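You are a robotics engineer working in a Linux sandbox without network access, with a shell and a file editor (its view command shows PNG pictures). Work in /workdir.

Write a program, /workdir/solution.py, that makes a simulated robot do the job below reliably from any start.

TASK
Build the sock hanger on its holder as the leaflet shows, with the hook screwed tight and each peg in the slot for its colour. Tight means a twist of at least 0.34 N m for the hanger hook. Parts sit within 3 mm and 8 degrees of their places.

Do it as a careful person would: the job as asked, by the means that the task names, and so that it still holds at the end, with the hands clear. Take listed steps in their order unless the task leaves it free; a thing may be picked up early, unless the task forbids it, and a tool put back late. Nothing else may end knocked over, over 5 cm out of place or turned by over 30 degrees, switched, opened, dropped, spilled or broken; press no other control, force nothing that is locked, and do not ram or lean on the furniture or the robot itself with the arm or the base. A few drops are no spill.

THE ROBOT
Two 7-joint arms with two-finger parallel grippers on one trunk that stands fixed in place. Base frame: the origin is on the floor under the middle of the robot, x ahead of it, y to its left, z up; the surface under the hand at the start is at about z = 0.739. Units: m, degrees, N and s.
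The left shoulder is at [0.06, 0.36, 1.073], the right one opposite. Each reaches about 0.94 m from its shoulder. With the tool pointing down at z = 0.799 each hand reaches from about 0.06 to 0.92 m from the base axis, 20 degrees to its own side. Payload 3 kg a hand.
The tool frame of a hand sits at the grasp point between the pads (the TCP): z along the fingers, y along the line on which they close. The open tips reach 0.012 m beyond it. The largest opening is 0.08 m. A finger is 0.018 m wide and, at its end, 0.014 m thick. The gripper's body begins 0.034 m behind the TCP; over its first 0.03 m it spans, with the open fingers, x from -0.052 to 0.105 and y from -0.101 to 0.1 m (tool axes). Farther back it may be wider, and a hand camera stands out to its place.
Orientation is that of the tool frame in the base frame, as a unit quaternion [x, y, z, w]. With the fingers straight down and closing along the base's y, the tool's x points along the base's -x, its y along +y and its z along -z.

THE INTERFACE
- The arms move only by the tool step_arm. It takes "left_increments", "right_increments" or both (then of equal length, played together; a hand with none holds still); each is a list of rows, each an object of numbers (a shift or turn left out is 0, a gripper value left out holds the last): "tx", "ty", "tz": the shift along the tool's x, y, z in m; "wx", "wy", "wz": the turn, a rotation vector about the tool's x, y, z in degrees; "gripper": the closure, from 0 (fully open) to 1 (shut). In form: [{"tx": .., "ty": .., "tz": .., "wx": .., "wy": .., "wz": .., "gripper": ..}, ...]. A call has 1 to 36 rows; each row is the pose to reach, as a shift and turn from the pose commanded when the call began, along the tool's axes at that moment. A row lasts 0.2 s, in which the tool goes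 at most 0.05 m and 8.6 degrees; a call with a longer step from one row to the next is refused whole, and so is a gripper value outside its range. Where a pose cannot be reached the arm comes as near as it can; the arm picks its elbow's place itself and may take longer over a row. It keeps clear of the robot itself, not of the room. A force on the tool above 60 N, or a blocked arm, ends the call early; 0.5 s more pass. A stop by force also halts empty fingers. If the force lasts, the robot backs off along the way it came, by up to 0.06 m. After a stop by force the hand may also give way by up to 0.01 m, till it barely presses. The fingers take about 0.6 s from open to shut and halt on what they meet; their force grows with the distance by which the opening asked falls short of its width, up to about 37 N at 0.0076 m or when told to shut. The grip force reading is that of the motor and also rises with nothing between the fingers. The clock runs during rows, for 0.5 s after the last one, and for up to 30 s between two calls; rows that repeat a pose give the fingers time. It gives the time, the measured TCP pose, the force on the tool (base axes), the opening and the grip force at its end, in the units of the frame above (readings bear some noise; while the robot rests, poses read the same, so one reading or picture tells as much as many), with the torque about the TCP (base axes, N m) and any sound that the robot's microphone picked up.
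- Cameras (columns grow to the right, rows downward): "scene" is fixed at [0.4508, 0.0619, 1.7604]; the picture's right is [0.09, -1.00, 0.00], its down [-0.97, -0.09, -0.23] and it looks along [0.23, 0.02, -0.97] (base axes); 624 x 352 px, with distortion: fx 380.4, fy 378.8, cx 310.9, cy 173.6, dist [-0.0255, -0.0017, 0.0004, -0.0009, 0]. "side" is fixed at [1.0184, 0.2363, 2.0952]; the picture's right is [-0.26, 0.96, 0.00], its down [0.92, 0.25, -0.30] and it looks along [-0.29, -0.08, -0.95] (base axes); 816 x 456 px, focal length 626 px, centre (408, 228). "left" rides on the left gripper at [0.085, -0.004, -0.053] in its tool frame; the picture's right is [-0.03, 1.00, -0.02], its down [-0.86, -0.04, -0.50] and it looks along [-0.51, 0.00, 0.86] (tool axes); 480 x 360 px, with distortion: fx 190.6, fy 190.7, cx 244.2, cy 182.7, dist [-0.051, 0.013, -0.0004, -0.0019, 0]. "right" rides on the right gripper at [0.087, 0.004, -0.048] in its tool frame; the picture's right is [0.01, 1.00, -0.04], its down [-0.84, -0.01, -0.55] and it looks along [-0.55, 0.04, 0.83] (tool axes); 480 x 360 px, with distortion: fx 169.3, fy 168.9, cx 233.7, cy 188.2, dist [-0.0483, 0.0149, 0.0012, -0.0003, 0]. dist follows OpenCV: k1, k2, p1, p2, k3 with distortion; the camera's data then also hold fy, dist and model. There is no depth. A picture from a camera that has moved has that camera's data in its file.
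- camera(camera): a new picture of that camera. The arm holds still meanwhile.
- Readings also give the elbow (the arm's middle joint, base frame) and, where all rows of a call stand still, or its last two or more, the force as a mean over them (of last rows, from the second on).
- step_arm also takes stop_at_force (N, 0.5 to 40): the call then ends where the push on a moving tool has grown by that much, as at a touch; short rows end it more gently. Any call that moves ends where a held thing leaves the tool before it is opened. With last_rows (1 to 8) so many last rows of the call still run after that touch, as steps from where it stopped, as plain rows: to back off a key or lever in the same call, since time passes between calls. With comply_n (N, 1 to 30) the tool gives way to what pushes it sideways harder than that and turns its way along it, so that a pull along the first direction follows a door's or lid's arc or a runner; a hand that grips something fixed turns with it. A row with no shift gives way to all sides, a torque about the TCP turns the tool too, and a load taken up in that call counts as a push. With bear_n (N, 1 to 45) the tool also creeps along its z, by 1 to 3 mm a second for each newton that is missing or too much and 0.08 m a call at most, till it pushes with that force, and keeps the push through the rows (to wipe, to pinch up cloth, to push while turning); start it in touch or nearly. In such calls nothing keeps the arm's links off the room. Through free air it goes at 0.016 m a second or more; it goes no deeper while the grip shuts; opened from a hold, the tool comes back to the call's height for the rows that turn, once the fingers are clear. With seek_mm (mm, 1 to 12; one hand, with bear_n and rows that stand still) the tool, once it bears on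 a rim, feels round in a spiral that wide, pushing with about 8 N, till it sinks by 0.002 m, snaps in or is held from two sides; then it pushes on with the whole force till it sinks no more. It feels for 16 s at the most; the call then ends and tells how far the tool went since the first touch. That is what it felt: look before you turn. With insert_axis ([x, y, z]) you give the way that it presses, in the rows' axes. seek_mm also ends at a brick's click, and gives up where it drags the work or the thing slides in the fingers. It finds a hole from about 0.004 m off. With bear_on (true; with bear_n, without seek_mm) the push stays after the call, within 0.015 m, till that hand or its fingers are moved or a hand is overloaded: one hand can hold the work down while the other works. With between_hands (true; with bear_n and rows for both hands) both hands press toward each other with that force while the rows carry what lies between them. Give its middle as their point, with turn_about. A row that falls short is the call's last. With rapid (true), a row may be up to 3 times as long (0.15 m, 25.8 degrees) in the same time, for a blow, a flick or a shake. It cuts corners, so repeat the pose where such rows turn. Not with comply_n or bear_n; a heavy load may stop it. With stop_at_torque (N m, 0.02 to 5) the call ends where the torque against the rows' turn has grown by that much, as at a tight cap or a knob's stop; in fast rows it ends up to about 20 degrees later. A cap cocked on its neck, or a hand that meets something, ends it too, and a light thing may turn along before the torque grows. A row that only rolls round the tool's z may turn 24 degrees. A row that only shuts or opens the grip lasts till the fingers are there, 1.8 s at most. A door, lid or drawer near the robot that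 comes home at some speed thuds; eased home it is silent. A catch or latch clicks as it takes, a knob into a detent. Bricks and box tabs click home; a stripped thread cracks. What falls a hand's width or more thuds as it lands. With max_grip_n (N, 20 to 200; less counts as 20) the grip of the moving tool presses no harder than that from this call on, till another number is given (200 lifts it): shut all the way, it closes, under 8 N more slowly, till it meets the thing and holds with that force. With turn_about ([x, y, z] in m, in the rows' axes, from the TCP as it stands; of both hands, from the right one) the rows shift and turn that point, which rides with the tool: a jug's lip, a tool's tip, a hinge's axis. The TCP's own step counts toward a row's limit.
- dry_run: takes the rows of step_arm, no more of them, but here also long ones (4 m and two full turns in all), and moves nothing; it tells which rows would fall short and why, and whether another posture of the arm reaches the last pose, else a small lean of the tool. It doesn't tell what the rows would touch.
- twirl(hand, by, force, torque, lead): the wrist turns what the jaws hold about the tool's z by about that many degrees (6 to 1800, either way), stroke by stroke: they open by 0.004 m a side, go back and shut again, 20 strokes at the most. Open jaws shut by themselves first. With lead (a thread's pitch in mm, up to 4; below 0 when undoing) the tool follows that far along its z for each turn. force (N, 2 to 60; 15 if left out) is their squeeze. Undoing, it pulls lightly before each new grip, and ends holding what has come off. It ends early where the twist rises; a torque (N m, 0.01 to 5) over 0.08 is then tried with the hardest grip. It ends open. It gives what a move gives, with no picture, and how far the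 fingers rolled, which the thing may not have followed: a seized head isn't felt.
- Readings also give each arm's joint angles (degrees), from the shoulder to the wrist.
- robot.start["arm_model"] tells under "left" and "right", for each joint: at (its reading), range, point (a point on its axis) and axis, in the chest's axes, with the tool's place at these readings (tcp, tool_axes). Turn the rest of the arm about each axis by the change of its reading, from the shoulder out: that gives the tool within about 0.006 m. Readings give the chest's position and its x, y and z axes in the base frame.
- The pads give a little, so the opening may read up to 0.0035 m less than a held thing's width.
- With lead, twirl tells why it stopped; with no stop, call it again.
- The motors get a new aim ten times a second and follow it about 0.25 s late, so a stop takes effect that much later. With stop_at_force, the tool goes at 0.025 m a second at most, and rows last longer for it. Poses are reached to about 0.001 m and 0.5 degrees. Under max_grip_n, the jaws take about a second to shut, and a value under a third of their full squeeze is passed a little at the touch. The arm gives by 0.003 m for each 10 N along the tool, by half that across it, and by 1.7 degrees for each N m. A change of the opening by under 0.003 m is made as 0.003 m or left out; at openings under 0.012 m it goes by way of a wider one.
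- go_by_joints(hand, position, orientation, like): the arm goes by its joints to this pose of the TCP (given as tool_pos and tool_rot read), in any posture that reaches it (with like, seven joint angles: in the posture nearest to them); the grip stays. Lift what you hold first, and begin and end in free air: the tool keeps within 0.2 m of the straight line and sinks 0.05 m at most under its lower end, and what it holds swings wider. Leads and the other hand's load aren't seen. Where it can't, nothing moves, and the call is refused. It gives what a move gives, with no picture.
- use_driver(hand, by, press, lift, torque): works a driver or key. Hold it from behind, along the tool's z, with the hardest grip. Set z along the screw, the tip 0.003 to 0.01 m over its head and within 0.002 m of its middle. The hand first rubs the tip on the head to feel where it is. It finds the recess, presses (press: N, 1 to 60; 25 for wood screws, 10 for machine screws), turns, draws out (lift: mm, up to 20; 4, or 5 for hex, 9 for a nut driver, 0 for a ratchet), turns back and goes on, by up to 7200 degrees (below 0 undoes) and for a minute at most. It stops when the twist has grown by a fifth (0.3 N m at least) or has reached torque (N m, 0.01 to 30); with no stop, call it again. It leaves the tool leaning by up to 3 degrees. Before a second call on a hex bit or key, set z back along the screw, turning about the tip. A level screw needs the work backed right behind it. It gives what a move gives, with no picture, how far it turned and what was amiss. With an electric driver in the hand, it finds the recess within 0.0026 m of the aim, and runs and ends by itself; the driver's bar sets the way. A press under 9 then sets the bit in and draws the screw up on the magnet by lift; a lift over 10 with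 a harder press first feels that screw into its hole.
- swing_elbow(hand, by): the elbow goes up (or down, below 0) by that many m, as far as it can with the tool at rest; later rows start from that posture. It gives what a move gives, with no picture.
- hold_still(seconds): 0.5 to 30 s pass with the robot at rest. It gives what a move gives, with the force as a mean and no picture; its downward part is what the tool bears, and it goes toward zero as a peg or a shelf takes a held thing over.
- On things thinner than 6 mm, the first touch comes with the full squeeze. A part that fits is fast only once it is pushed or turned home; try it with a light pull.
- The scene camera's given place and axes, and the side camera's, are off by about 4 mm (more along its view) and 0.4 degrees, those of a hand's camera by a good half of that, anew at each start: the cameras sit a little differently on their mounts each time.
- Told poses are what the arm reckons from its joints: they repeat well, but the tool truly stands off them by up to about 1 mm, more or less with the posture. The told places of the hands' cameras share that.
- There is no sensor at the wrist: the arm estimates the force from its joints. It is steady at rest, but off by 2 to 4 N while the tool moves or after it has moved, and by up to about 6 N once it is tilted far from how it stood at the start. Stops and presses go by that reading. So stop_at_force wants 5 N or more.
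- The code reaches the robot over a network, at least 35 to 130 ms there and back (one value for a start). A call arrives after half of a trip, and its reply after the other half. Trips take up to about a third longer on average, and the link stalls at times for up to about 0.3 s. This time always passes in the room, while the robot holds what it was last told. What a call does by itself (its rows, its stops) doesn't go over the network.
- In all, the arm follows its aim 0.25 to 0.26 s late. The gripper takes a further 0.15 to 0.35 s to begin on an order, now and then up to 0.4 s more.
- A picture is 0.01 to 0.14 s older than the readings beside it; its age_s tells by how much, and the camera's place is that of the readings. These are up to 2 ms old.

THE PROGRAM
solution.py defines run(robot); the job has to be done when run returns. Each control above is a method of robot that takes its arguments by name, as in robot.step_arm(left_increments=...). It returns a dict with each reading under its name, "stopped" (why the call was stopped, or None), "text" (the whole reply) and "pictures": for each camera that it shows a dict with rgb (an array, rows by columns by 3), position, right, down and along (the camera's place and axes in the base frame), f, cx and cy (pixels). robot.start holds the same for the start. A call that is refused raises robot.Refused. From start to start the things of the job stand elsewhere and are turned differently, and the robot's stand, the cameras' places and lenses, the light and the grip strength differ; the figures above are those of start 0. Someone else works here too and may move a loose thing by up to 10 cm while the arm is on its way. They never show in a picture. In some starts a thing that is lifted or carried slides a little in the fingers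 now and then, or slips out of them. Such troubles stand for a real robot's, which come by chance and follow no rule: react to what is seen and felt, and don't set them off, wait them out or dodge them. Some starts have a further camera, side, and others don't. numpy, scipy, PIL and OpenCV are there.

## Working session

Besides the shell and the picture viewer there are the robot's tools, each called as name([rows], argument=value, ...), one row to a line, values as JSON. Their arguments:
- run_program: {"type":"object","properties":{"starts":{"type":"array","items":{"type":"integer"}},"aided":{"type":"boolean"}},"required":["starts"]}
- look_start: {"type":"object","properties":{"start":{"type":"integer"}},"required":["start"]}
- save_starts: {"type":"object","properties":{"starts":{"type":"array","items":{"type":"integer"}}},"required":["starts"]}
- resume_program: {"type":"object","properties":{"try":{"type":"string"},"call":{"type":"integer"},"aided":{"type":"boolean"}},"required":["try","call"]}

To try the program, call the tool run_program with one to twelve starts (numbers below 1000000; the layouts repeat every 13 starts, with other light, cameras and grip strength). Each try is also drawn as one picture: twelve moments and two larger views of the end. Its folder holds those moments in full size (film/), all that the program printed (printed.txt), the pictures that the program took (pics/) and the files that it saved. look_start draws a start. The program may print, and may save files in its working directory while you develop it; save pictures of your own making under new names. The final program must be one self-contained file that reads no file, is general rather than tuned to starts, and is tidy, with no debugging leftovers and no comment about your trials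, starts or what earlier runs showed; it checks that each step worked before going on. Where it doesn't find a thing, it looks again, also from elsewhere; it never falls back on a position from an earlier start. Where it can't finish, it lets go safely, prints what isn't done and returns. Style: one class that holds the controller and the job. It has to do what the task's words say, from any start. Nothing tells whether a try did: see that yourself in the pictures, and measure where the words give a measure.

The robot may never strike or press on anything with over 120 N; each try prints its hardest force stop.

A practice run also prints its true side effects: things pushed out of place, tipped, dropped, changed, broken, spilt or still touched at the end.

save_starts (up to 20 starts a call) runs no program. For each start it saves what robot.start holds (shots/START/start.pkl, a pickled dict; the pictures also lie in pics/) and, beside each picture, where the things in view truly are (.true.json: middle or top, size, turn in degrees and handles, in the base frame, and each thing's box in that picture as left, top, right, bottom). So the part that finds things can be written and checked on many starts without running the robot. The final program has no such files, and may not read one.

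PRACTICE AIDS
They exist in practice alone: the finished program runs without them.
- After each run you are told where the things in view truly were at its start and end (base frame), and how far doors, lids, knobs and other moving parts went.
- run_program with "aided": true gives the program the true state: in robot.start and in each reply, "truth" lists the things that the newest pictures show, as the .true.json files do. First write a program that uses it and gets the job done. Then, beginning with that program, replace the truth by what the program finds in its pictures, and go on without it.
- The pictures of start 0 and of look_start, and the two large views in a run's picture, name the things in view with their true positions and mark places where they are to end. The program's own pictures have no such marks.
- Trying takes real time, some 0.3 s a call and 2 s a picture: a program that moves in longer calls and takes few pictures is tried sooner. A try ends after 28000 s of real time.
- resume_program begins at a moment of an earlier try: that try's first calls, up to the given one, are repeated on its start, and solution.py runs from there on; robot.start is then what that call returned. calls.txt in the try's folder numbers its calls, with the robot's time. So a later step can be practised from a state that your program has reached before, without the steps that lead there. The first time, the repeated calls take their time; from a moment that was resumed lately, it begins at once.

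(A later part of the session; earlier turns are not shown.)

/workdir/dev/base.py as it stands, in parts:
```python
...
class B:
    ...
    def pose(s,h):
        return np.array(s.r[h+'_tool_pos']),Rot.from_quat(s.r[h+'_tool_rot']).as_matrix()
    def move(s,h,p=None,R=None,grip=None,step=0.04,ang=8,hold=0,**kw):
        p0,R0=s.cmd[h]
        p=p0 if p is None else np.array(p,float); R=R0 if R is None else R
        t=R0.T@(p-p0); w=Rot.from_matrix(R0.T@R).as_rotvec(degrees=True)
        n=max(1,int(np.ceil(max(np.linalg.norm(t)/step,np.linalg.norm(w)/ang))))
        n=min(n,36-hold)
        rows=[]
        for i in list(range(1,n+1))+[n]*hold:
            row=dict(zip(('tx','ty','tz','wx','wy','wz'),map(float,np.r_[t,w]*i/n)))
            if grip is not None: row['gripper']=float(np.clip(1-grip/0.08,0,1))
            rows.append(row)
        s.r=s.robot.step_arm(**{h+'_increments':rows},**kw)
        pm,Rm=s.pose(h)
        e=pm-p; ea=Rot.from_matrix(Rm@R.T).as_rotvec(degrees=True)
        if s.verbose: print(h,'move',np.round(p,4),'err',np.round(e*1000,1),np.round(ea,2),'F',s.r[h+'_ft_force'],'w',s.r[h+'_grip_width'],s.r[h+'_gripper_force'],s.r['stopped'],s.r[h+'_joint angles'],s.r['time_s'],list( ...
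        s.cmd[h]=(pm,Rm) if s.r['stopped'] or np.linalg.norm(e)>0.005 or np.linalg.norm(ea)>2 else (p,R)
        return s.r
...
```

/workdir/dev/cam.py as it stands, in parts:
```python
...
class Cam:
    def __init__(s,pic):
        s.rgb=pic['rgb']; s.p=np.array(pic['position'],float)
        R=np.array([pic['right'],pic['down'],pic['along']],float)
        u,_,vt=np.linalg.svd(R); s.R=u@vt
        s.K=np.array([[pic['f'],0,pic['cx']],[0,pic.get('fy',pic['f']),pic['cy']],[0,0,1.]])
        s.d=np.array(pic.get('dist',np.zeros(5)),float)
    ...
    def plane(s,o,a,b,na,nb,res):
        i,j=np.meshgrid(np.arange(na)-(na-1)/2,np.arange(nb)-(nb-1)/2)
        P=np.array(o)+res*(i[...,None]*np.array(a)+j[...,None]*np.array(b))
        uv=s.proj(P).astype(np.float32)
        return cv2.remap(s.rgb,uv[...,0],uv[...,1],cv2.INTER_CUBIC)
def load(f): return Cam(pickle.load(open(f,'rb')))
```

View /workdir/tmp/a.png

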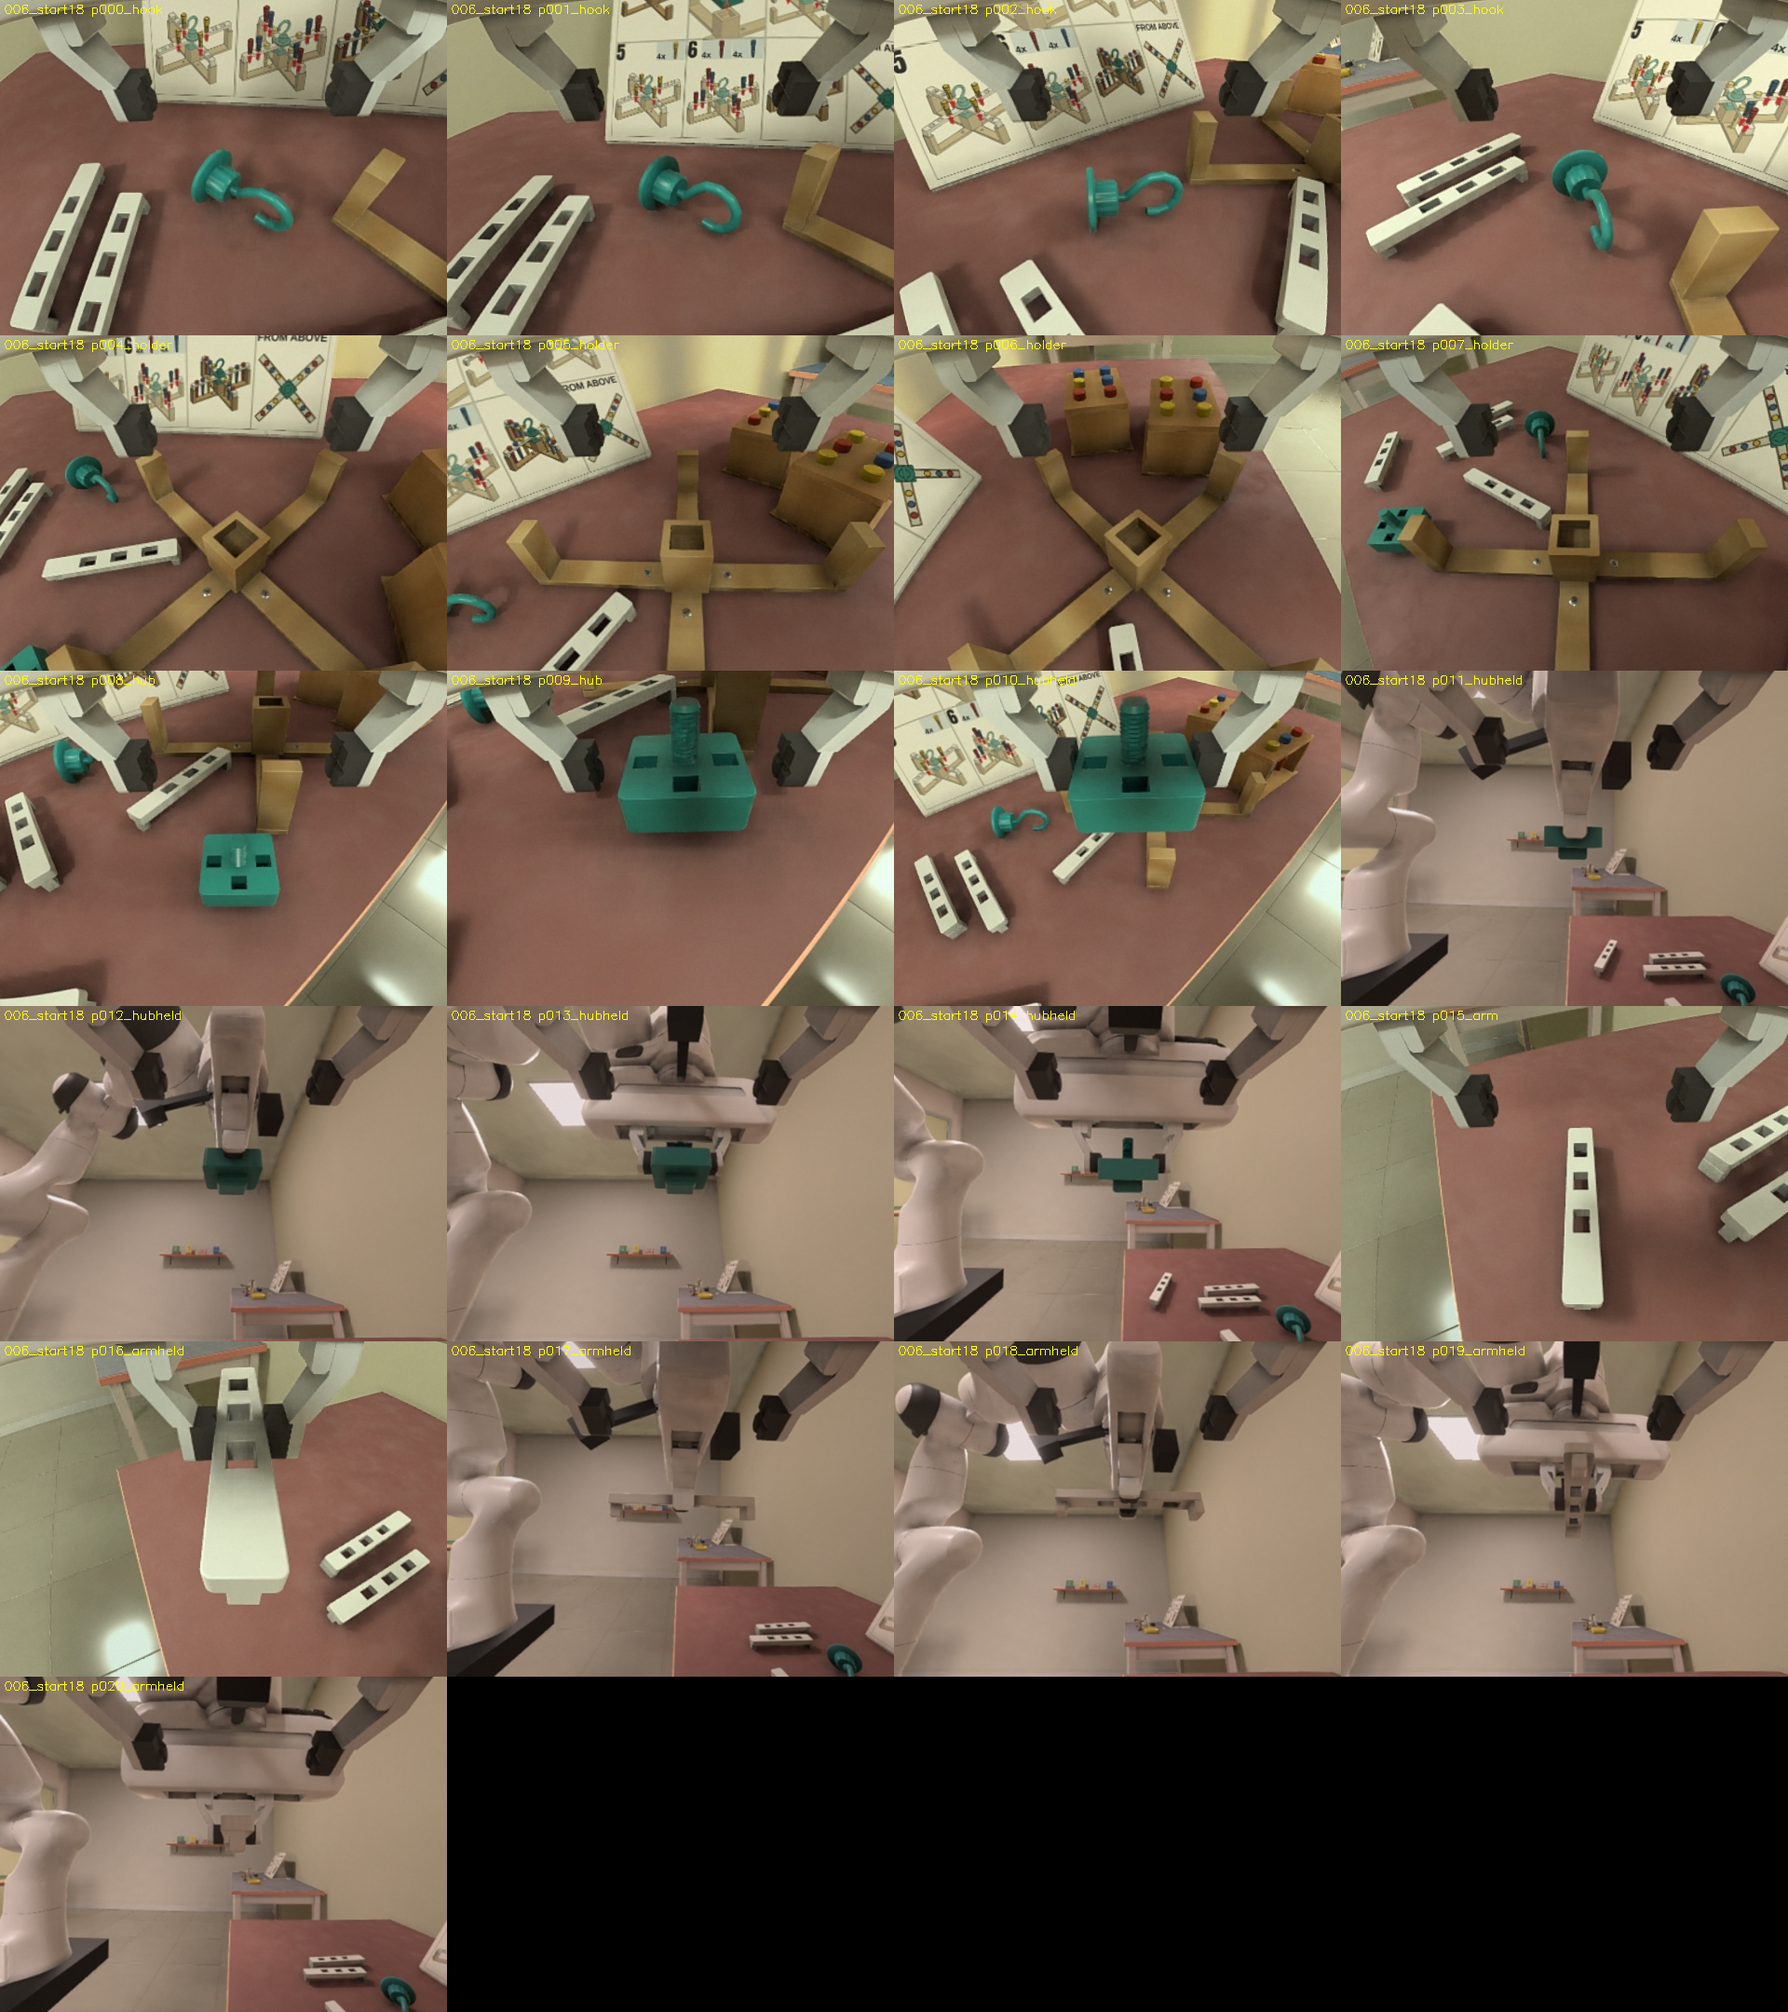

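```bash
cd /workdir; cat > dev/ortho.py <<'EOF'
import sys; sys.path.insert(0,'dev')
from cam import *
def view(c,o,a,b,w,h,res=0.00025,gain=1.0):
    na,nb=int(w/res),int(h/res)
    im=np.clip(c.plane(o,a,b,na,nb,res)*gain,0,255).astype(np.uint8)
    for k in range(-30,31):
        x=int(na/2+k*0.01/res); y=int(nb/2+k*0.01/res)
        for j in range(-30,31): cv2.circle(im,(x,int(nb/2+j*0.01/res)),1 if (k or j) else 3,(255,0,0),-1)
    return im
def u(d): return np.array([np.cos(np.radians(d)),np.sin(np.radians(d)),0])
def save(rows,f='tmp/a.png'):
    rs=[]
    for r in rows:
        H=max(i.shape[0] for i in r); rs.append(np.hstack([np.pad(i,((0,H-i.shape[0]),(0,4),(0,0))) for i in r]))
    W=max(i.shape[1] for i in rs)
    cv2.imwrite(f,np.vstack([np.pad(i,((0,4),(0,W-i.shape[1]),(0,0))) for i in rs])[...,::-1])
EOF
python3 -c "
import sys,glob; sys.path.insert(0,'dev')
from ortho import *
L=lambda n:load(glob.glob(f'runs/006_start18/p{n:03d}*')[0])
Z=[0,0,-1]
r1=[view(L(11),[0.55,0.05,1.08],[1,0,0],Z,0.24,0.16,0.0004,1.6),view(L(14),[0.55,0.05,1.08],[1,0,0],Z,0.24,0.16,0.0004,1.6),view(L(2),[0.845,0.19,0.77],u(-130),Z,0.14,0.08,0.0003)]
r2=[view(L(17),[0.55,0.04,1.05],[1,0,0],Z,0.16,0.06,0.00025,1.6),view(L(15),[0.65,0.345,0.769],u(62),u(-28),0.16,0.05),view(L(8),[0.625,0.166,0.775],u(-43),u(-133),0.07,0.07)]
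c=load('runs/003_start0/p017_rack.pkl')
r3=[view(L(5),[0.75,0.0,0.805],u(-135),u(135),0.36,0.1,0.0004),view(c,[0.604,-0.134,0.789],u(-85),Z,0.16,0.11,0.00025,1.4)]
save([r1,r2,r3])
"
```

```text
(no output)
```

View /workdir/tmp/a.png

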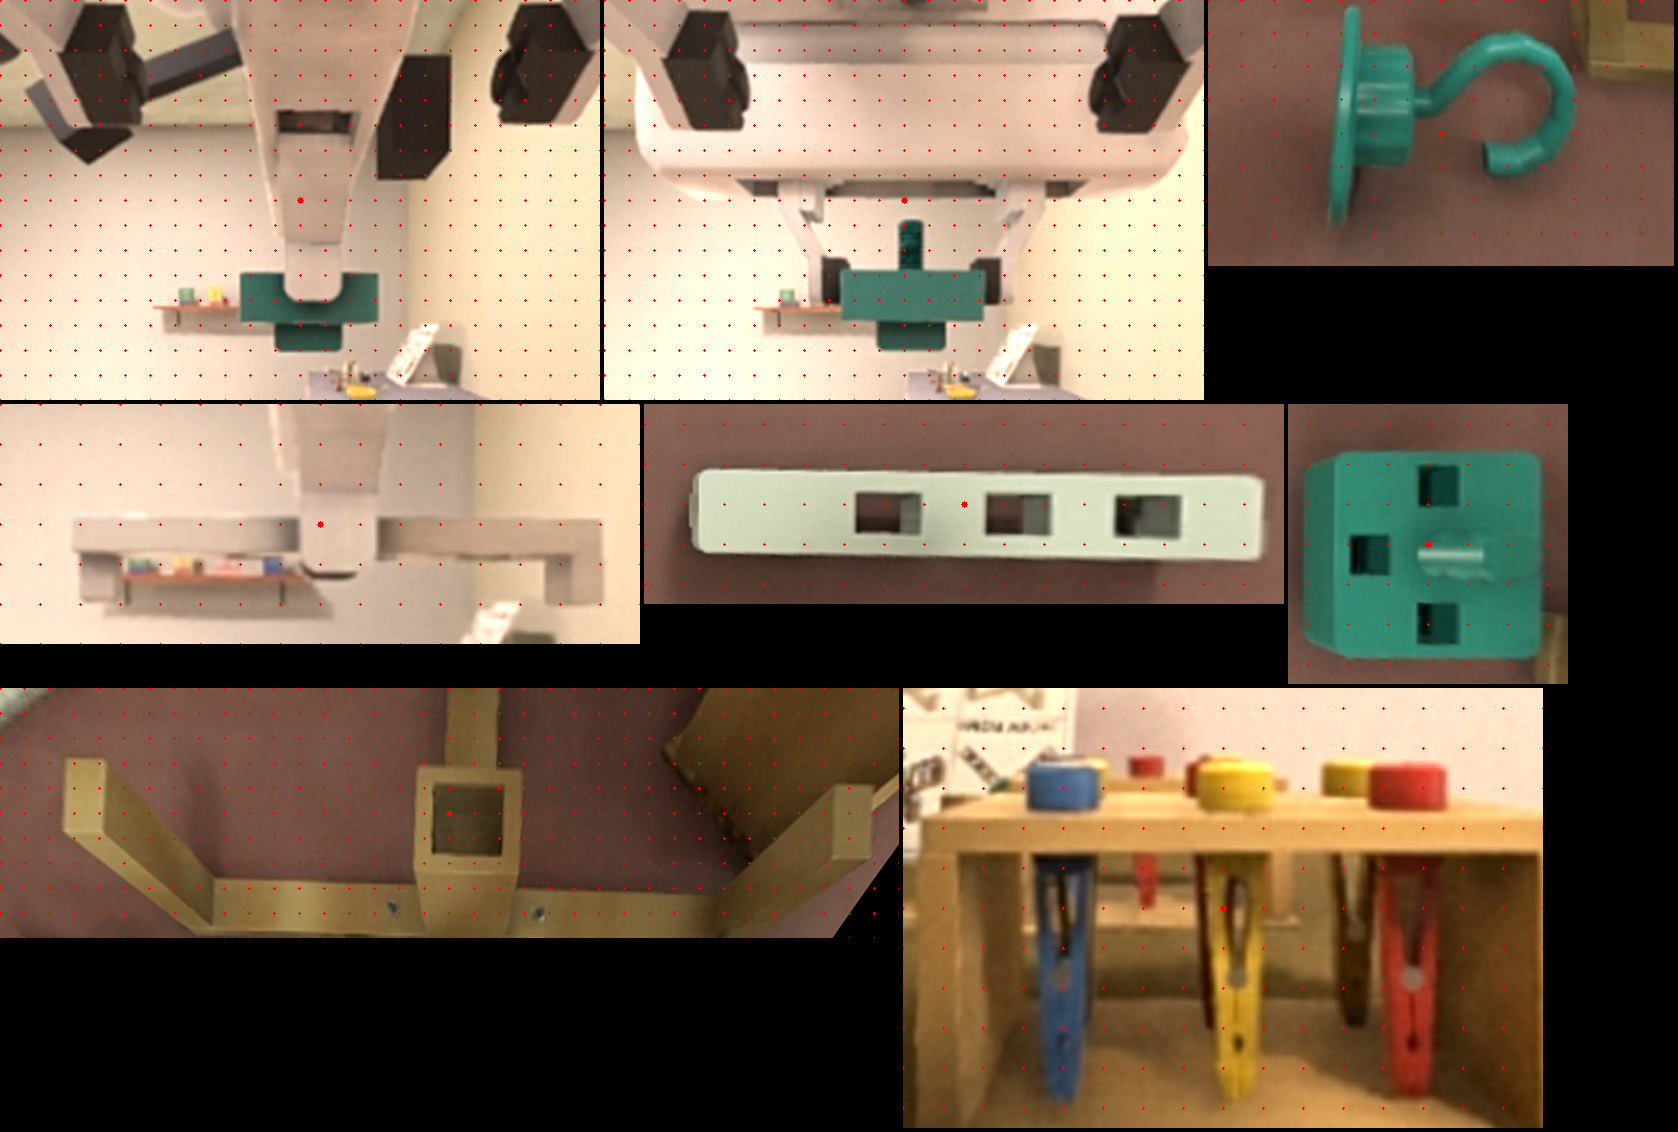

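```bash
cd /workdir; mkdir -p src; cat > src/p1_geom.py <<'EOF'
"""Builds the sock hanger on its holder: hub, four arms, hook and twelve pegs.

Poses are 4 x 4 matrices in the base frame, lengths are metres and angles degrees.
Every part has a small solid model. Its pose comes from fitting the model's edges to
pictures of the hand cameras; grips are chosen by reach and clearance.
"""
from functools import lru_cache
from itertools import permutations, product
from types import SimpleNamespace as Record

import cv2
import numpy as np
from scipy import ndimage
from scipy.optimize import linear_sum_assignment
from scipy.spatial.transform import Rotation

HANDS = ("left", "right")
X, Y, Z = np.eye(3)
MM = 0.001
FULL_OPENING = 0.08

# Sizes of the kit in mm; one common scale factor is measured at every start.
SIZE = Record(
    socket=40.0, socket_hole=27.0, socket_top=60.0, socket_depth=15.0,
    strip_width=28.0, strip_top=6.0,
    post_in=140.0, post_out=156.0, post_width=28.0, post_top=62.0,
    hub=52.0, hub_bottom=14.0, hub_top=31.0, spigot=24.0, stud=10.0, stud_top=53.0,
    hub_hole=10.5, hub_hole_at=17.0,
    arm_length=142.0, arm_width=21.0, arm_bottom=14.0, arm_top=23.0, foot=14.0,
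    tenon=9.0, tenon_at=-64.5, tenon_bottom=1.5,
    slot_length=16.5, slot_width=10.8, slot_first=-23.0, slot_pitch=33.0,
    rack_length=140.0, rack_width=92.0, rack_top=79.0, rack_board=7.0,
    rack_pitch=44.0, rack_row=46.0,
    head=19.0, head_height=11.0, peg_length=73.5, peg_width=14.0, peg_tip=7.0, peg_thickness=9.0,
    flange=54.0, flange_top=4.0, boss=32.0, boss_top=21.0,
    wire=7.0, ring=17.0, ring_at=50.0, stem_top=27.0,
)


# ---------------------------------------------------------------------------- geometry

def unit(v):
    v = np.asarray(v, float)
    return v / np.maximum(np.linalg.norm(v, axis=-1, keepdims=True), 1e-12)


def shift(v):
    pose = np.eye(4)
    pose[:3, 3] = v
    return pose


def turn(axis, degrees=1.0):
    pose = np.eye(4)
    pose[:3, :3] = cv2.Rodrigues(np.radians(np.asarray(axis, float) * degrees))[0]
    return pose


def inverse(pose):
    result = np.eye(4)
    result[:3, :3] = pose[:3, :3].T
    result[:3, 3] = -pose[:3, 3] @ pose[:3, :3]
    return result


def apply(pose, points):
    return np.asarray(points, float) @ pose[:3, :3].T + pose[:3, 3]


def rotation_of(pose):
    """The rotation vector of a pose, in degrees."""
    return Rotation.from_matrix(pose[:3, :3]).as_rotvec(degrees=True)


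def gap(a, b):
    """The distance and the angle between two poses."""
    cosine = (np.sum(a[:3, :3] * b[:3, :3]) - 1) / 2
    return np.linalg.norm(a[:3, 3] - b[:3, 3]), np.degrees(np.arccos(np.clip(cosine, -1, 1)))


def angle_between(a, b):
    return np.degrees(np.arccos(np.clip(unit(a) @ unit(b), -1, 1)))


def heading(v):
    return np.degrees(np.arctan2(v[1], v[0]))


def wrapped(degrees, period=360.0):
    return (degrees + period / 2) % period - period / 2


def pointing_down(position, yaw=0.0, pitch=0.0):
    """A tool pose; at yaw 0 its camera is on the robot's side, pitch points it ahead."""
    return shift(position) @ turn(Z, yaw) @ turn(Y, 180 - pitch)


EOF
cat > src/p2_shapes.py <<'EOF'
# ------------------------------------------------------------------------- part models
# An edge sample is a row of: point, tangent, the normals of its two faces, the radius
# it is rounded with, and the widths of its two faces. Outlines of round bodies have no
# normals, and their radius is signed for the side.

def straight_edge(start, end, normals, widths, radius=0.0, trim=2.0, spacing=3.0):
    start, end = np.array(start, float), np.array(end, float)
    length = np.linalg.norm(end - start)
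    along = (end - start) / length
    trim = min(trim, 0.35 * length)
    steps = np.linspace(trim, length - trim, max(2, int(round(length) / spacing)))
    inset = radius * (normals[0] + normals[1])
    return [np.r_[start + s * along - inset, along, normals[0], normals[1], radius, widths]
            for s in steps]


def box_edges(low, high, bevel=0.0, corner=0.0, spacing=3.0):
    bounds, axes, rows = np.array([low, high], float), np.eye(3), []
    extent = bounds[1] - bounds[0]
    for k, side_a, side_b in product(range(3), (0, 1), (0, 1)):
        a, b = (k + 1) % 3, (k + 2) % 3
        start = bounds[0, k] * axes[k] + bounds[side_a, a] * axes[a] + bounds[side_b, b] * axes[b]
        normals = (2 * side_a - 1) * axes[a], (2 * side_b - 1) * axes[b]
        rows += straight_edge(start, start + extent[k] * axes[k], normals, extent[[b, a]],
                              corner if k == 2 else bevel, 2.0 + corner / 2, spacing)
    return rows


def hole_edges(centre, length, width, depth, facing=1):
    rows = []
    for (across, along, a, b), side in product(((X, Y, length, width), (Y, X, width, length)), (-1, 1)):
        middle = np.array(centre, float) + side * across * a / 2
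        rows += straight_edge(middle - along * b / 2, middle + along * b / 2,
                              (facing * Z, -side * across), (20, depth), spacing=2.0)
    return rows


def round_outline(start, end, radius, trim=1.5):
    return [row for side in (-1, 1)
            for row in straight_edge(start, end, (0 * Z, 0 * Z), (0, 0), side * radius, trim, 2.0)]


def cylinder_edges(diameter, bottom, top, bevel=0.8):
    rows = round_outline(bottom * Z, top * Z, diameter / 2)
    for angle in np.linspace(0, 2 * np.pi, 48 if diameter > 25 else 24, endpoint=False):
        out = np.array([np.cos(angle), np.sin(angle), 0])
        for height, face in ((bottom, -Z), (top, Z)):
            point = out * diameter / 2 + height * Z - bevel * (out + face)
            rows.append(np.r_[point, np.cross(Z, out), face, out, bevel, diameter, top - bottom])
    return rows


def block(length, width, bottom, top, x=0.0, y=0.0):
    return (x - length / 2, y - width / 2, bottom), (x + length / 2, y + width / 2, top)


def holder_model(s):
    post_at, post = (s.post_in + s.post_out) / 2, s.post_out - s.post_in
    boxes = [block(s.socket, s.socket, s.strip_top, s.socket_top),
             block(2 * s.post_out, s.strip_width, 0, s.strip_top),
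             block(s.strip_width, 2 * s.post_out, 0, s.strip_top)]
    for side in (-1, 1):
        boxes += [block(post, s.post_width, 0, s.post_top, x=side * post_at),
                  block(s.post_width, post, 0, s.post_top, y=side * post_at)]
    edges = hole_edges(s.socket_top * Z, s.socket_hole, s.socket_hole, s.socket_depth)
    for number, box in enumerate(boxes):
        edges += [row for row in box_edges(*box, 0.5, 0.5, 8.0 if number in (1, 2) else 4.0)
                  if row[2] > box[0][2] + 1]
    return edges, boxes, [], []


def hub_model(s):
    boxes = [block(s.hub, s.hub, s.hub_bottom, s.hub_top), block(s.spigot, s.spigot, 0, s.hub_bottom)]
    edges = box_edges(*boxes[0], 0.5, 3.0) + box_edges(*boxes[1], 0.5, 1.0)
    for out in (X, Y, -X, -Y):
        edges += hole_edges(out * s.hub_hole_at + s.hub_top * Z, s.hub_hole, s.hub_hole, 13)
    edges += round_outline(s.hub_top * Z, s.stud_top * Z, s.stud / 2)
    return edges, boxes, [(s.stud / 2, s.hub_top, s.stud_top)], []


def arm_model(s):
    half, thickness = s.arm_length / 2, s.arm_top - s.arm_bottom
    foot = block(s.foot, s.arm_width, 0, s.arm_bottom + 2, x=half - s.foot / 2)
    tenon = block(s.tenon, s.tenon, s.tenon_bottom, s.arm_bottom + 2, x=s.tenon_at)
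    edges = box_edges(*block(s.arm_length, s.arm_width, s.arm_bottom, s.arm_top), 0.5, 3.0, 4.0)
    edges += [row for row in box_edges(*foot, 0.5, 2.0) + box_edges(*tenon, 0.3, 0.3, 2.0)
              if row[2] < s.arm_bottom]
    rail = (s.arm_width - s.slot_width) / 2
    boxes = [foot, tenon] + [block(s.arm_length, rail, s.arm_bottom, s.arm_top,
                                   y=side * (s.arm_width - rail) / 2) for side in (-1, 1)]
    ends = [-half]
    for x in s.slot_first + s.slot_pitch * np.arange(3):
        ends += [x - s.slot_length / 2, x + s.slot_length / 2]
        edges += hole_edges((x, 0, s.arm_top), s.slot_length, s.slot_width, thickness)
        edges += hole_edges((x, 0, s.arm_bottom), s.slot_length, s.slot_width, thickness, -1)
    for a, b in np.reshape(ends + [half], (-1, 2)):
        boxes.append(block(b - a, s.arm_width, s.arm_bottom, s.arm_top, x=(a + b) / 2))
    return edges, boxes, [], []


def rack_model(s):
    board = block(s.rack_length, s.rack_width, s.rack_top - s.rack_board, s.rack_top)
    edges = [row for row in box_edges(*board, 0.5, 3.0, 4.0) if row[2] > s.rack_top - 1]
    return edges, [block(s.rack_length, s.rack_width, 0, s.rack_top)], [], []


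def peg_model(s):
    """The origin is under the head; the flat body hangs below, wide along x."""
    edges = cylinder_edges(s.head, 0, s.head_height)
    for a, b in product((-1, 1), (-1, 1)):
        y = b * s.peg_thickness / 2
        edges += straight_edge((a * s.peg_width / 2, y, 0), (a * s.peg_tip / 2, y, -s.peg_length),
                               (a * X, b * Y), (0, 0))
    boxes = [block(s.peg_width, s.peg_thickness, -s.peg_length / 3, 0),
             block(s.peg_tip, s.peg_thickness, -s.peg_length, 0)]
    return edges, boxes, [(s.head / 2, 0, s.head_height)], []


def hook_model(s):
    """The origin is under the flange; the ring lies in the x-z plane and is closed at +x."""
    angles = np.radians(np.linspace(-30, 205, 11))
    wire = [s.boss_top * Z, s.stem_top * Z]
    wire += [s.ring_at * Z + s.ring * (np.cos(a) * X + np.sin(a) * Z) for a in angles]
    edges = cylinder_edges(s.flange, 0, s.flange_top) + cylinder_edges(s.boss, 1, s.boss_top)
    for start, end in zip(wire, wire[1:]):
        edges += round_outline(start, end, s.wire / 2, trim=1.0)
    cylinders = [(s.flange / 2, 0, s.flange_top), (s.boss / 2, 0, s.boss_top)]
    beads = [np.r_[start + t * (end - start), s.wire / 2]
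             for start, end in zip(wire, wire[1:]) for t in (0.5, 1.0)]
    return edges, [], cylinders, beads


def leaflet_model(_):
    """The origin is the middle of the sheet's lower edge; it leans back along x."""
    return [], [block(60, 480, 0, top, x=20 + 0.4 * (top - 60)) for top in range(60, 301, 60)], [], []


@lru_cache(maxsize=None)
def model(kind):
    """Edge samples and solids (boxes, cylinders round z, beads) of a kind of part, unscaled."""
    edges, boxes, cylinders, beads = {
        "holder": holder_model, "hub": hub_model, "arm": arm_model, "rack": rack_model,
        "peg": peg_model, "hook": hook_model, "leaflet": leaflet_model}[kind](SIZE)
    edges = np.reshape(edges, (-1, 15))
    boxes = MM * np.reshape(boxes, (-1, 2, 3))
    corners = np.vstack([MM * edges[:, :3], np.abs(boxes).max(1)])
    return Record(points=MM * edges[:, :3], tangents=edges[:, 3:6], normals_a=edges[:, 6:9],
                  normals_b=edges[:, 9:12], radii=MM * edges[:, 12], widths=MM * edges[:, 13:],
                  boxes=boxes, cylinders=MM * np.reshape(cylinders, (-1, 3)),
                  beads=MM * np.reshape(beads, (-1, 4)),
                  reach=np.linalg.norm(corners, axis=1).max() + 4 * MM)


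def distance_to(kind, pose, scale, points):
    """Signed distances of points from a part's solids."""
    shape, local = model(kind), apply(inverse(pose), points)[:, None] / scale
    beyond = np.abs(local - shape.boxes.mean(1)) - np.diff(shape.boxes, axis=1)[:, 0] / 2
    radius, bottom, top = shape.cylinders.T
    beside = np.stack([np.linalg.norm(local[..., :2], axis=-1) - radius,
                       np.maximum(bottom - local[..., 2], local[..., 2] - top)], -1)
    found = [np.linalg.norm(np.maximum(d, 0), axis=-1) + np.minimum(d.max(-1), 0) for d in (beyond, beside)]
    found.append(np.linalg.norm(local - shape.beads[:, :3], axis=-1) - shape.beads[:, 3])
    return scale * np.hstack(found).min(1)


def hidden_by(boxes, cylinders, eye, points):
    """Which of the sight lines from the eye to the points run through one of the solids."""
    rays = points - eye
    rays = np.where(np.abs(rays) < 1e-9, 1e-9, rays)
    cuts = (boxes[None] - eye) / rays[:, None, None]
    enter, leave = cuts.min(2).max(-1), cuts.max(2).min(-1)
    hidden = ((enter < leave) & (enter < 1) & (leave > 0)).any(1)
    for radius, bottom, top in cylinders:
        cuts = np.sort((np.array([bottom, top]) - eye[2]) / rays[:, 2:], 1).clip(0, 1)
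        nearest = (-rays[:, :2] @ eye[:2] / (rays[:, :2] ** 2).sum(1)).clip(cuts[:, 0], cuts[:, 1])
        inside = np.linalg.norm(eye[:2] + nearest[:, None] * rays[:, :2], axis=1) < radius
        hidden |= inside & (cuts[:, 0] < cuts[:, 1])
    return hidden


def finger_boxes(opening):
    """The two fingers in the tool frame."""
    boxes = []
    for side in (-1, 1):
        for half, inner, outer, back, front in ((9, 0, 14, -8, 11), (9.5, 3, 19, -20, -8), (11, 4, 26, -36, -20)):
            ys = sorted((side * (opening / MM / 2 + inner), side * (opening / MM / 2 + outer)))
            boxes.append([(-half, ys[0], back), (half, ys[1], front)])
    return MM * np.array(boxes)


def grown(boxes, margin):
    return boxes + margin * np.array([[-1], [1]])


EOF
cat > src/p3_vision.py <<'EOF'
# ---------------------------------------------------------------------------- pictures

def make_view(picture, hand=None, tool=None, opening=0.0, mount=None):
    """A picture with its camera; mount holds the correction that all views of a camera share."""
    u, _, vt = np.linalg.svd(np.array([picture["right"], picture["down"], picture["along"]]).T)
    told = shift(picture["position"])
    told[:3, :3] = u @ vt
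    rgb = np.asarray(picture["rgb"])
    return Record(rgb=rgb, told=told, hand=hand, tool=tool, opening=opening,
                  mount=np.eye(4) if mount is None else mount,
                  focal=np.array([picture["f"], picture.get("fy", picture["f"])]),
                  centre=np.array([picture["cx"], picture["cy"]]) - PIXEL_OFFSET,
                  distortion=np.array(picture.get("dist", np.zeros(5)), float))


def camera_of(view):
    return view.told @ view.mount


def project(view, points):
    """Pixels of points, and whether they fall within the picture."""
    local = apply(inverse(camera_of(view)), points)
    depth = np.maximum(local[..., 2], 1e-4)
    x, y = (local[..., 0] / depth).clip(-9, 9), (local[..., 1] / depth).clip(-9, 9)
    k1, k2, p1, p2, k3 = view.distortion
    r2 = np.minimum(x * x + y * y, 5.0)
    gain = 1 + r2 * (k1 + r2 * (k2 + r2 * k3))
    pixels = np.stack([x * gain + 2 * p1 * x * y + p2 * (r2 + 2 * x * x),
                       y * gain + 2 * p2 * x * y + p1 * (r2 + 2 * y * y)], -1) * view.focal + view.centre
    limit = np.array(view.rgb.shape[1::-1]) - 4
    return pixels, (r2 < 4.0) & (pixels > 3).all(-1) & (pixels < limit).all(-1)


def rays_of(view, pixels):
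    normal = (np.reshape(pixels, (-1, 1, 2)) - view.centre) / view.focal
    normal = cv2.undistortPoints(normal, np.eye(3), view.distortion).reshape(-1, 2)
    return unit(np.c_[normal, np.ones(len(normal))] @ camera_of(view)[:3, :3].T)


def on_level(view, pixels, height):
    """Where the pixels' sight lines meet a level plane."""
    eye, rays = camera_of(view)[:3, 3], rays_of(view, pixels)
    return eye + rays * ((height - eye[2]) / np.minimum(rays[:, 2:], -1e-3))


def sample(image, pixels):
    pixels = np.asarray(pixels, np.float32)
    grid = pixels.reshape(-1, pixels.shape[-2], 2)
    values = cv2.remap(image, grid, None, cv2.INTER_LINEAR, borderMode=cv2.BORDER_REPLICATE)
    return values.reshape(pixels.shape[:-1] + image.shape[2:])


def in_sight(view, points, parts, scale):
    """Which points the picture shows, hidden neither by the fingers nor by the parts."""
    eye = camera_of(view)[:3, 3]
    seen = project(view, points)[1]
    if view.tool is not None:
        into = inverse(view.tool)
        body = [[(-0.03, -0.11, -0.1), (0.018, 0.11, -0.032)]]
        boxes = np.vstack([grown(finger_boxes(view.opening), 2 * MM), body])
        seen &= ~hidden_by(boxes, (), apply(into, eye), apply(into, points))
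    for part in parts:
        shape, into = model(part.kind), inverse(part.pose)
        origin, local = apply(into, eye) / scale, apply(into, points) / scale
        rays = local - origin
        nearest = (-rays @ origin / (rays ** 2).sum(1)).clip(0, 1)
        near = seen & (np.linalg.norm(origin + nearest[:, None] * rays, axis=1) < shape.reach)
        if near.any():
            seen[near] = ~hidden_by(grown(shape.boxes, -MM), shape.cylinders + MM * np.array([-1, 1, -1]),
                                    origin, local[near])
    return seen


def outline(part, view, scale, others=()):
    """The part's edges that a view should show: points, tangents and their sample numbers."""
    shape = model(part.kind)
    eye = apply(inverse(part.pose), camera_of(view)[:3, 3]) / scale
    toward = eye - shape.points
    span = np.linalg.norm(toward, axis=1)
    sideways = unit(np.cross(shape.tangents, toward))
    across = np.cross(sideways, shape.tangents)
    facing = np.c_[(shape.normals_a * across).sum(1), (shape.normals_b * across).sum(1)]
    outward = shape.normals_a + shape.normals_b
    is_round, is_crease = ~outward.any(1), (facing > 0).all(1)
    sideways[(sideways * outward).sum(1) < 0] *= -1
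    points = shape.points + shape.radii[:, None] * np.where(is_crease[:, None], unit(outward), sideways)
    face_pixels = (facing * shape.widths).min(1) * view.focal[0] / span
    keep = np.where(is_crease, face_pixels > 3.0, is_round | (facing > 0).any(1))
    keep &= np.abs((shape.tangents * toward).sum(1)) < 0.97 * span
    numbers = np.flatnonzero(keep)
    points = apply(part.pose, scale * points[numbers])
    seen = in_sight(view, points, [part] + [p for p in others if p is not part], scale)
    return points[seen], shape.tangents[numbers[seen]] @ part.pose[:3, :3].T, numbers[seen]


def find_edges(view, points, tangents, reach):
    """Searches across each model edge for the picture's edge.

    Gives the offsets in pixels, the edges' strengths and how a point's offset changes as it moves.
    """
    pixels = project(view, points)[0]
    slopes = np.stack([project(view, points + 1e-4 * axis)[0] - pixels for axis in (X, Y, Z)], -1) / 1e-4
    along = unit(np.einsum("nij,nj->ni", slopes, tangents))
    across = along[:, ::-1] * (1, -1)
    steps = np.arange(-reach - 1.5, reach + 1.6, 0.5)
    line = pixels[:, None] + steps[:, None] * across[:, None]
    image = view.rgb.astype(np.float32)
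    profile = np.mean([sample(image, line + side * along[:, None]) for side in (-1.5, -0.5, 0.5, 1.5)], 0)
    change = np.linalg.norm(ndimage.gaussian_filter1d(profile, 1.0, axis=1, order=1, mode="nearest"), axis=-1)
    change = (change * 24 / np.sqrt(profile.mean((1, 2)) + 44)[:, None])[:, 2:-2]
    before, here, after = change[:, :-2], change[:, 1:-1], change[:, 2:]
    steps = steps[3:-3]
    merit = np.sqrt(here) * ((here >= before) & (here > after)) * np.exp(-(steps / reach) ** 2)
    best = np.arange(len(points)), merit.argmax(1)
    bend = np.minimum(before[best] - 2 * here[best] + after[best], -1e-6)
    offsets = steps[best[1]] + (0.25 * (before[best] - after[best]) / bend).clip(-0.5, 0.5)
    return offsets, here[best] * (merit[best] > 0), np.einsum("ni,nij->nj", across, slopes)


def edge_weights(offsets, strengths, tolerance):
    return ((strengths - 2) / 8).clip(0, 1) / (1 + (offsets / tolerance) ** 2) ** 2


EOF
sed -i 's/^FULL_OPENING = 0.08/FULL_OPENING = 0.08\nPIXEL_OFFSET = 0.0/' src/p1_geom.py
cat > dev/lib.py <<'EOF'
import glob,pickle,sys,os,json,time
sys.path.insert(0,'/workdir/dev')
for _f in sorted(glob.glob('/workdir/src/p*.py')): exec(compile(open(_f).read(),_f,'exec'))
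np.set_printoptions(precision=4,suppress=True,linewidth=170)
def lview(f,mounts):
    d=pickle.load(open(f,'rb')); r=d['r']
    h=min(HANDS,key=lambda h:np.linalg.norm(np.array(r[h+'_tool_pos'])-d['position']))
    if np.linalg.norm(np.array(r[h+'_tool_pos'])-d['position'])>0.15: v=make_view(d)
    else:
        T=shift(r[h+'_tool_pos']); T[:3,:3]=Rotation.from_quat(r[h+'_tool_rot']).as_matrix()
        v=make_view(d,h,T,r[h+'_grip_width'],mounts.setdefault(h,np.eye(4)))
    v.r=r; v.name=f; return v
def overlay(v,parts,scale,zoom=3,crop=True,others=None,size=None):
    im=cv2.resize(v.rgb,None,fx=zoom,fy=zoom,interpolation=cv2.INTER_CUBIC); allp=[]
    for p in parts:
        P,T,_=outline(p,v,scale,parts if others is None else others)
        if len(P)==0: continue
        o,s,_=find_edges(v,P,T,3); px=(project(v,P)[0]+0.5)*zoom-0.5; allp.append(px)
        for q,a,b in zip(px,o,s): cv2.circle(im,tuple(np.round(q).astype(int)),1,(0,255,0) if abs(a)<0.7 and b>3 else (255,0,0),-1)
    if crop and allp:
        px=np.vstack(allp); lo=np.maximum(px.min(0)-12*zoom,0).astype(int); hi=(px.max(0)+12*zoom).astype(int)
        im=im[lo[1]:hi[1],lo[0]:hi[0]]
    if size and max(im.shape[:2])>size: k=size/max(im.shape[:2]); im=cv2.resize(im,None,fx=k,fy=k,interpolation=cv2.INTER_AREA)
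    return im[::-1,::-1].copy() if v.hand else im
def sheet(ims,f='/workdir/tmp/a.png',width=1600):
    rows=[[]]
    for i in ims:
        if rows[-1] and sum(j.shape[1]+3 for j in rows[-1])+i.shape[1]>width: rows.append([])
        rows[-1].append(i)
    rs=[]
    for r in rows:
        H=max(i.shape[0] for i in r); rs.append(np.hstack([np.pad(i,((0,H-i.shape[0]),(0,3),(0,0))) for i in r]))
    W=max(i.shape[1] for i in rs)
    cv2.imwrite(f,np.vstack([np.pad(i,((0,3),(0,W-i.shape[1]),(0,0))) for i in rs])[...,::-1])
def label(im,t):
    im=np.ascontiguousarray(im); cv2.putText(im,str(t),(3,13),0,0.42,(0,0,0),3); cv2.putText(im,str(t),(3,13),0,0.42,(255,255,0),1); return im
EOF
cat > dev/bundle.py <<'EOF'
"""dev: joint fit of dims, part poses and camera mounts"""
import lib
from lib import *
def bundle(scenes,dims,reaches,jitter=0.0003):
    # scene: Record(views, parts, scale, mounts); part.sig(6), part.views (optional idx)
    for reach in reaches:
        idx={}; n=len(dims); pri=[3.0]*n; off=[getattr(SIZE,d)-D0[d] for d in dims]
        def alloc(key,sig,o=None):
            nonlocal n
            idx[key]=n; n+=len(sig); pri.extend(sig); off.extend([0]*len(sig) if o is None else o)
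        for sc in scenes:
            alloc(id(sc),[getattr(sc,'ssig',1e-6)])
            for p in sc.parts: alloc(id(p),p.sig)
            for m in sc.mounts.values(): alloc(id(m),[0.003]*3+[0.005]*3,np.r_[m[:3,3],np.radians(rotation_of(m))])
            for v in sc.views: alloc(id(v),[jitter]*3+[jitter*2]*3)
        kinds={p.kind for sc in scenes for p in sc.parts}
        model.cache_clear(); base={k:model(k) for k in kinds}; der={k:[] for k in kinds}
        for d in dims:
            setattr(SIZE,d,getattr(SIZE,d)+1e-5); model.cache_clear()
            for k in kinds:
                m=model(k)
                der[k].append(np.c_[m.points-base[k].points,m.radii-base[k].radii]/1e-5 if len(m.points)==len(base[k].points) else np.zeros((len(base[k].points),4)))
            setattr(SIZE,d,getattr(SIZE,d)-1e-5)
        model.cache_clear()
        pri=np.array(pri); H=np.diag(1/pri**2); g=-np.array(off)/pri**2; res=[]
        for sc in scenes:
            for vi,v in enumerate(sc.views):
                C=camera_of(v); here=[p for p in sc.parts if vi in getattr(p,'views',range(999))]
                for p in here:
                    P,T,num=outline(p,v,sc.scale,here)
                    ok=np.linalg.norm(P-C[:3,3],axis=1)<getattr(sc,'far',0.33); P,T,num=P[ok],T[ok],num[ok]
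                    if len(P)<10: continue
                    o,s,G=find_edges(v,P,T,reach); w=edge_weights(o,s,reach/2.5)/0.6**2
                    J=np.zeros((len(P),n)); rel=P-p.pose[:3,3]
                    if dims:
                        dd=np.array(der[p.kind])[:,num]; side=unit(np.cross(T,C[:3,3]-P))
                        J[:,:len(dims)]=(np.einsum('dni,ni->nd',dd[...,:3],G@p.pose[:3,:3])+dd[...,3].T*(G*side).sum(1)[:,None])*sc.scale
                    J[:,idx[id(sc)]]=(G*rel).sum(1)
                    i=idx[id(p)]; J[:,i:i+6]=np.c_[G,np.cross(rel,G)]
                    Jc=-np.c_[G@C[:3,:3],np.cross(P-C[:3,3],G)@C[:3,:3]]
                    for i in (idx[id(v.mount)],idx[id(v)]): J[:,i:i+6]=Jc
                    H+=J.T@(J*w[:,None]); g+=J.T@(w*o); res.append(o[s>4])
        for sc in scenes:
            for v in sc.views:
                i=idx[id(v)]; g[i:i+6]-=getattr(v,'jit',np.zeros(6))/pri[i:i+6]**2
        x=np.linalg.solve(H,g); cov=np.sqrt(np.diag(np.linalg.inv(H)))
        for i,d in enumerate(dims): setattr(SIZE,d,getattr(SIZE,d)+x[i])
        model.cache_clear()
        for sc in scenes:
            sc.scale*=1+x[idx[id(sc)]]
            for p in sc.parts:
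                d=x[idx[id(p)]:][:6]; t=p.pose[:3,3]+d[:3]; p.pose=turn(np.degrees(d[3:]))@p.pose; p.pose[:3,3]=t
            for m in sc.mounts.values(): d=x[idx[id(m)]:][:6]; m[:]=m@shift(d[:3])@turn(np.degrees(d[3:]))
            for v in sc.views: d=x[idx[id(v)]:][:6]; v.jit=getattr(v,'jit',0)+d; v.told=v.told@shift(d[:3])@turn(np.degrees(d[3:]))
    print('median abs',np.median(np.abs(np.concatenate(res))))
    print(', '.join(f'{d}={getattr(SIZE,d):.2f}'+(f'(+-{c:.1f})' if c>0.15 else '') for d,c in zip(dims,cov)))
    for sc in scenes:
        print('scale',sc.scale,{h:(m[:3,3]*1000,rotation_of(m)) for h,m in sc.mounts.items()},'jit',np.std([v.jit for v in sc.views],0)*1000)
        for p in sc.parts:
            if p.kind!='peg': print('  ',p.kind,p.pose[:3,3],round(heading(p.pose[:3,0]),1),'x.z,y.z',np.degrees(np.arcsin(p.pose[2,:3])).round(1))
D0=dict(vars(SIZE))
FLAT=[0.01,0.01,1e-6,1e-6,1e-6,0.1]; FREE=[0.01]*3+[0.1]*3; FLATZ=[0.01,0.01,0.01,1e-6,1e-6,0.1]
def part(kind,p,yaw,sig=FLAT,**k): return Record(kind=kind,pose=shift(p)@turn(Z,yaw),sig=sig,**k)
EOF
cat > dev/m1.py <<'EOF'
from bundle import *
import lib
lib.PIXEL_OFFSET=float(sys.argv[1])
m={}; V=[lview(f,m) for f in sorted(glob.glob('runs/006_start18/p0*.pkl'))]
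z=0.7468; A=[0.01,0.01,1e-6,0.01,0.01,0.1]
pre=range(10)
hook=Record(kind='hook',pose=shift([0.865,0.212,z+0.026])@turn(Z,-130)@turn(Y,93)@turn(Z,180),sig=FREE,views=range(8))
parts=[part('holder',[0.743,-0.003,z],43,views=range(9)),part('hub',[0.625,0.166,z],-43,views=pre),part('arm',[0.65,0.345,z],62,A,views=list(pre)+[15]),
 part('arm',[0.822,0.326,z],-178,A,views=list(pre)+[15]),part('arm',[0.742,0.129,z],-79,A,views=pre),part('arm',[0.788,0.279,z],0,A,views=list(pre)+[15]),hook]
a=Record(views=V,parts=parts,scale=0.969,mounts=m)
m={}; V=[lview(f,m) for f in sorted(glob.glob('runs/003_start0/p0*.pkl'))[7:]]
z=0.7387
parts=[part('holder',[0.712,0.092,z],48),part('hub',[0.749,0.234,z],-135),part('arm',[0.534,0.34,z],-63,A),part('arm',[0.687,0.351,z],-71,A),part('arm',[0.811,0.422,z],-56,A),part('arm',[0.625,0.178,z],76,A),
 part('rack',[0.6263,-0.132,z],95),part('rack',[0.831,-0.094,z],97)]
for x,y in((0.604,-0.134),(0.652,-0.173),(0.645,-0.087),(0.6,-0.091),(0.649,-0.13),(0.608,-0.177)): parts.append(part('peg',[x,y,0.8165],95,[0.003,0.003,0.003,1e-6,1e-6,1e-6]))
b=Record(views=V,parts=parts,scale=0.982,mounts=m)
bundle([a,b],[],[8,8,6,6,5,4])
b.ssig=0.01
dims=[d for d in vars(SIZE) if d not in('rack_pitch','rack_row','socket_depth')]
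bundle([a,b],dims,[8,6,6,5,4,4,3,3,2,2,2,2])
print([p.pose[:3,3] for p in b.parts if p.kind=='peg'])
ims=[overlay(a.views[i],[a.parts[k]],a.scale,zm,others=a.parts) for i,k,zm in((5,0,2),(8,1,3),(9,1,2),(2,6,3),(3,6,3),(15,2,2))]
ims+=[overlay(b.views[i],b.parts[k],b.scale,zm,others=b.parts) for i,k,zm in((4,slice(3,4),3),(4,slice(1,2),3),(9,slice(6,20),3))]
sheet(ims)
EOF
python3 dev/m1.py 0.5 | tail -20 | head -3; python3 dev/m1.py 0 | tail -20
```

```text
Traceback (most recent call last):
  File "/workdir/dev/m1.py", line 4, in <module>
    m={}; V=[lview(f,m) for f in sorted(glob.glob('runs/006_start18/p0*.pkl'))]
             ~~~~~^^^^^
  File "/workdir/dev/lib.py", line 7, in lview
    h=min(HANDS,key=lambda h:np.linalg.norm(np.array(r[h+'_tool_pos'])-d['position']))
  File "/workdir/dev/lib.py", line 7, in <lambda>
    h=min(HANDS,key=lambda h:np.linalg.norm(np.array(r[h+'_tool_pos'])-d['position']))
                                                     ~^^^^^^^^^^^^^^^
KeyError: 'left_tool_pos'
Traceback (most recent call last):
  File "/workdir/dev/m1.py", line 4, in <module>
    m={}; V=[lview(f,m) for f in sorted(glob.glob('runs/006_start18/p0*.pkl'))]
             ~~~~~^^^^^
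  File "/workdir/dev/lib.py", line 7, in lview
    h=min(HANDS,key=lambda h:np.linalg.norm(np.array(r[h+'_tool_pos'])-d['position']))
  File "/workdir/dev/lib.py", line 7, in <lambda>
    h=min(HANDS,key=lambda h:np.linalg.norm(np.array(r[h+'_tool_pos'])-d['position']))
                                                     ~^^^^^^^^^^^^^^^
KeyError: 'left_tool_pos'
```

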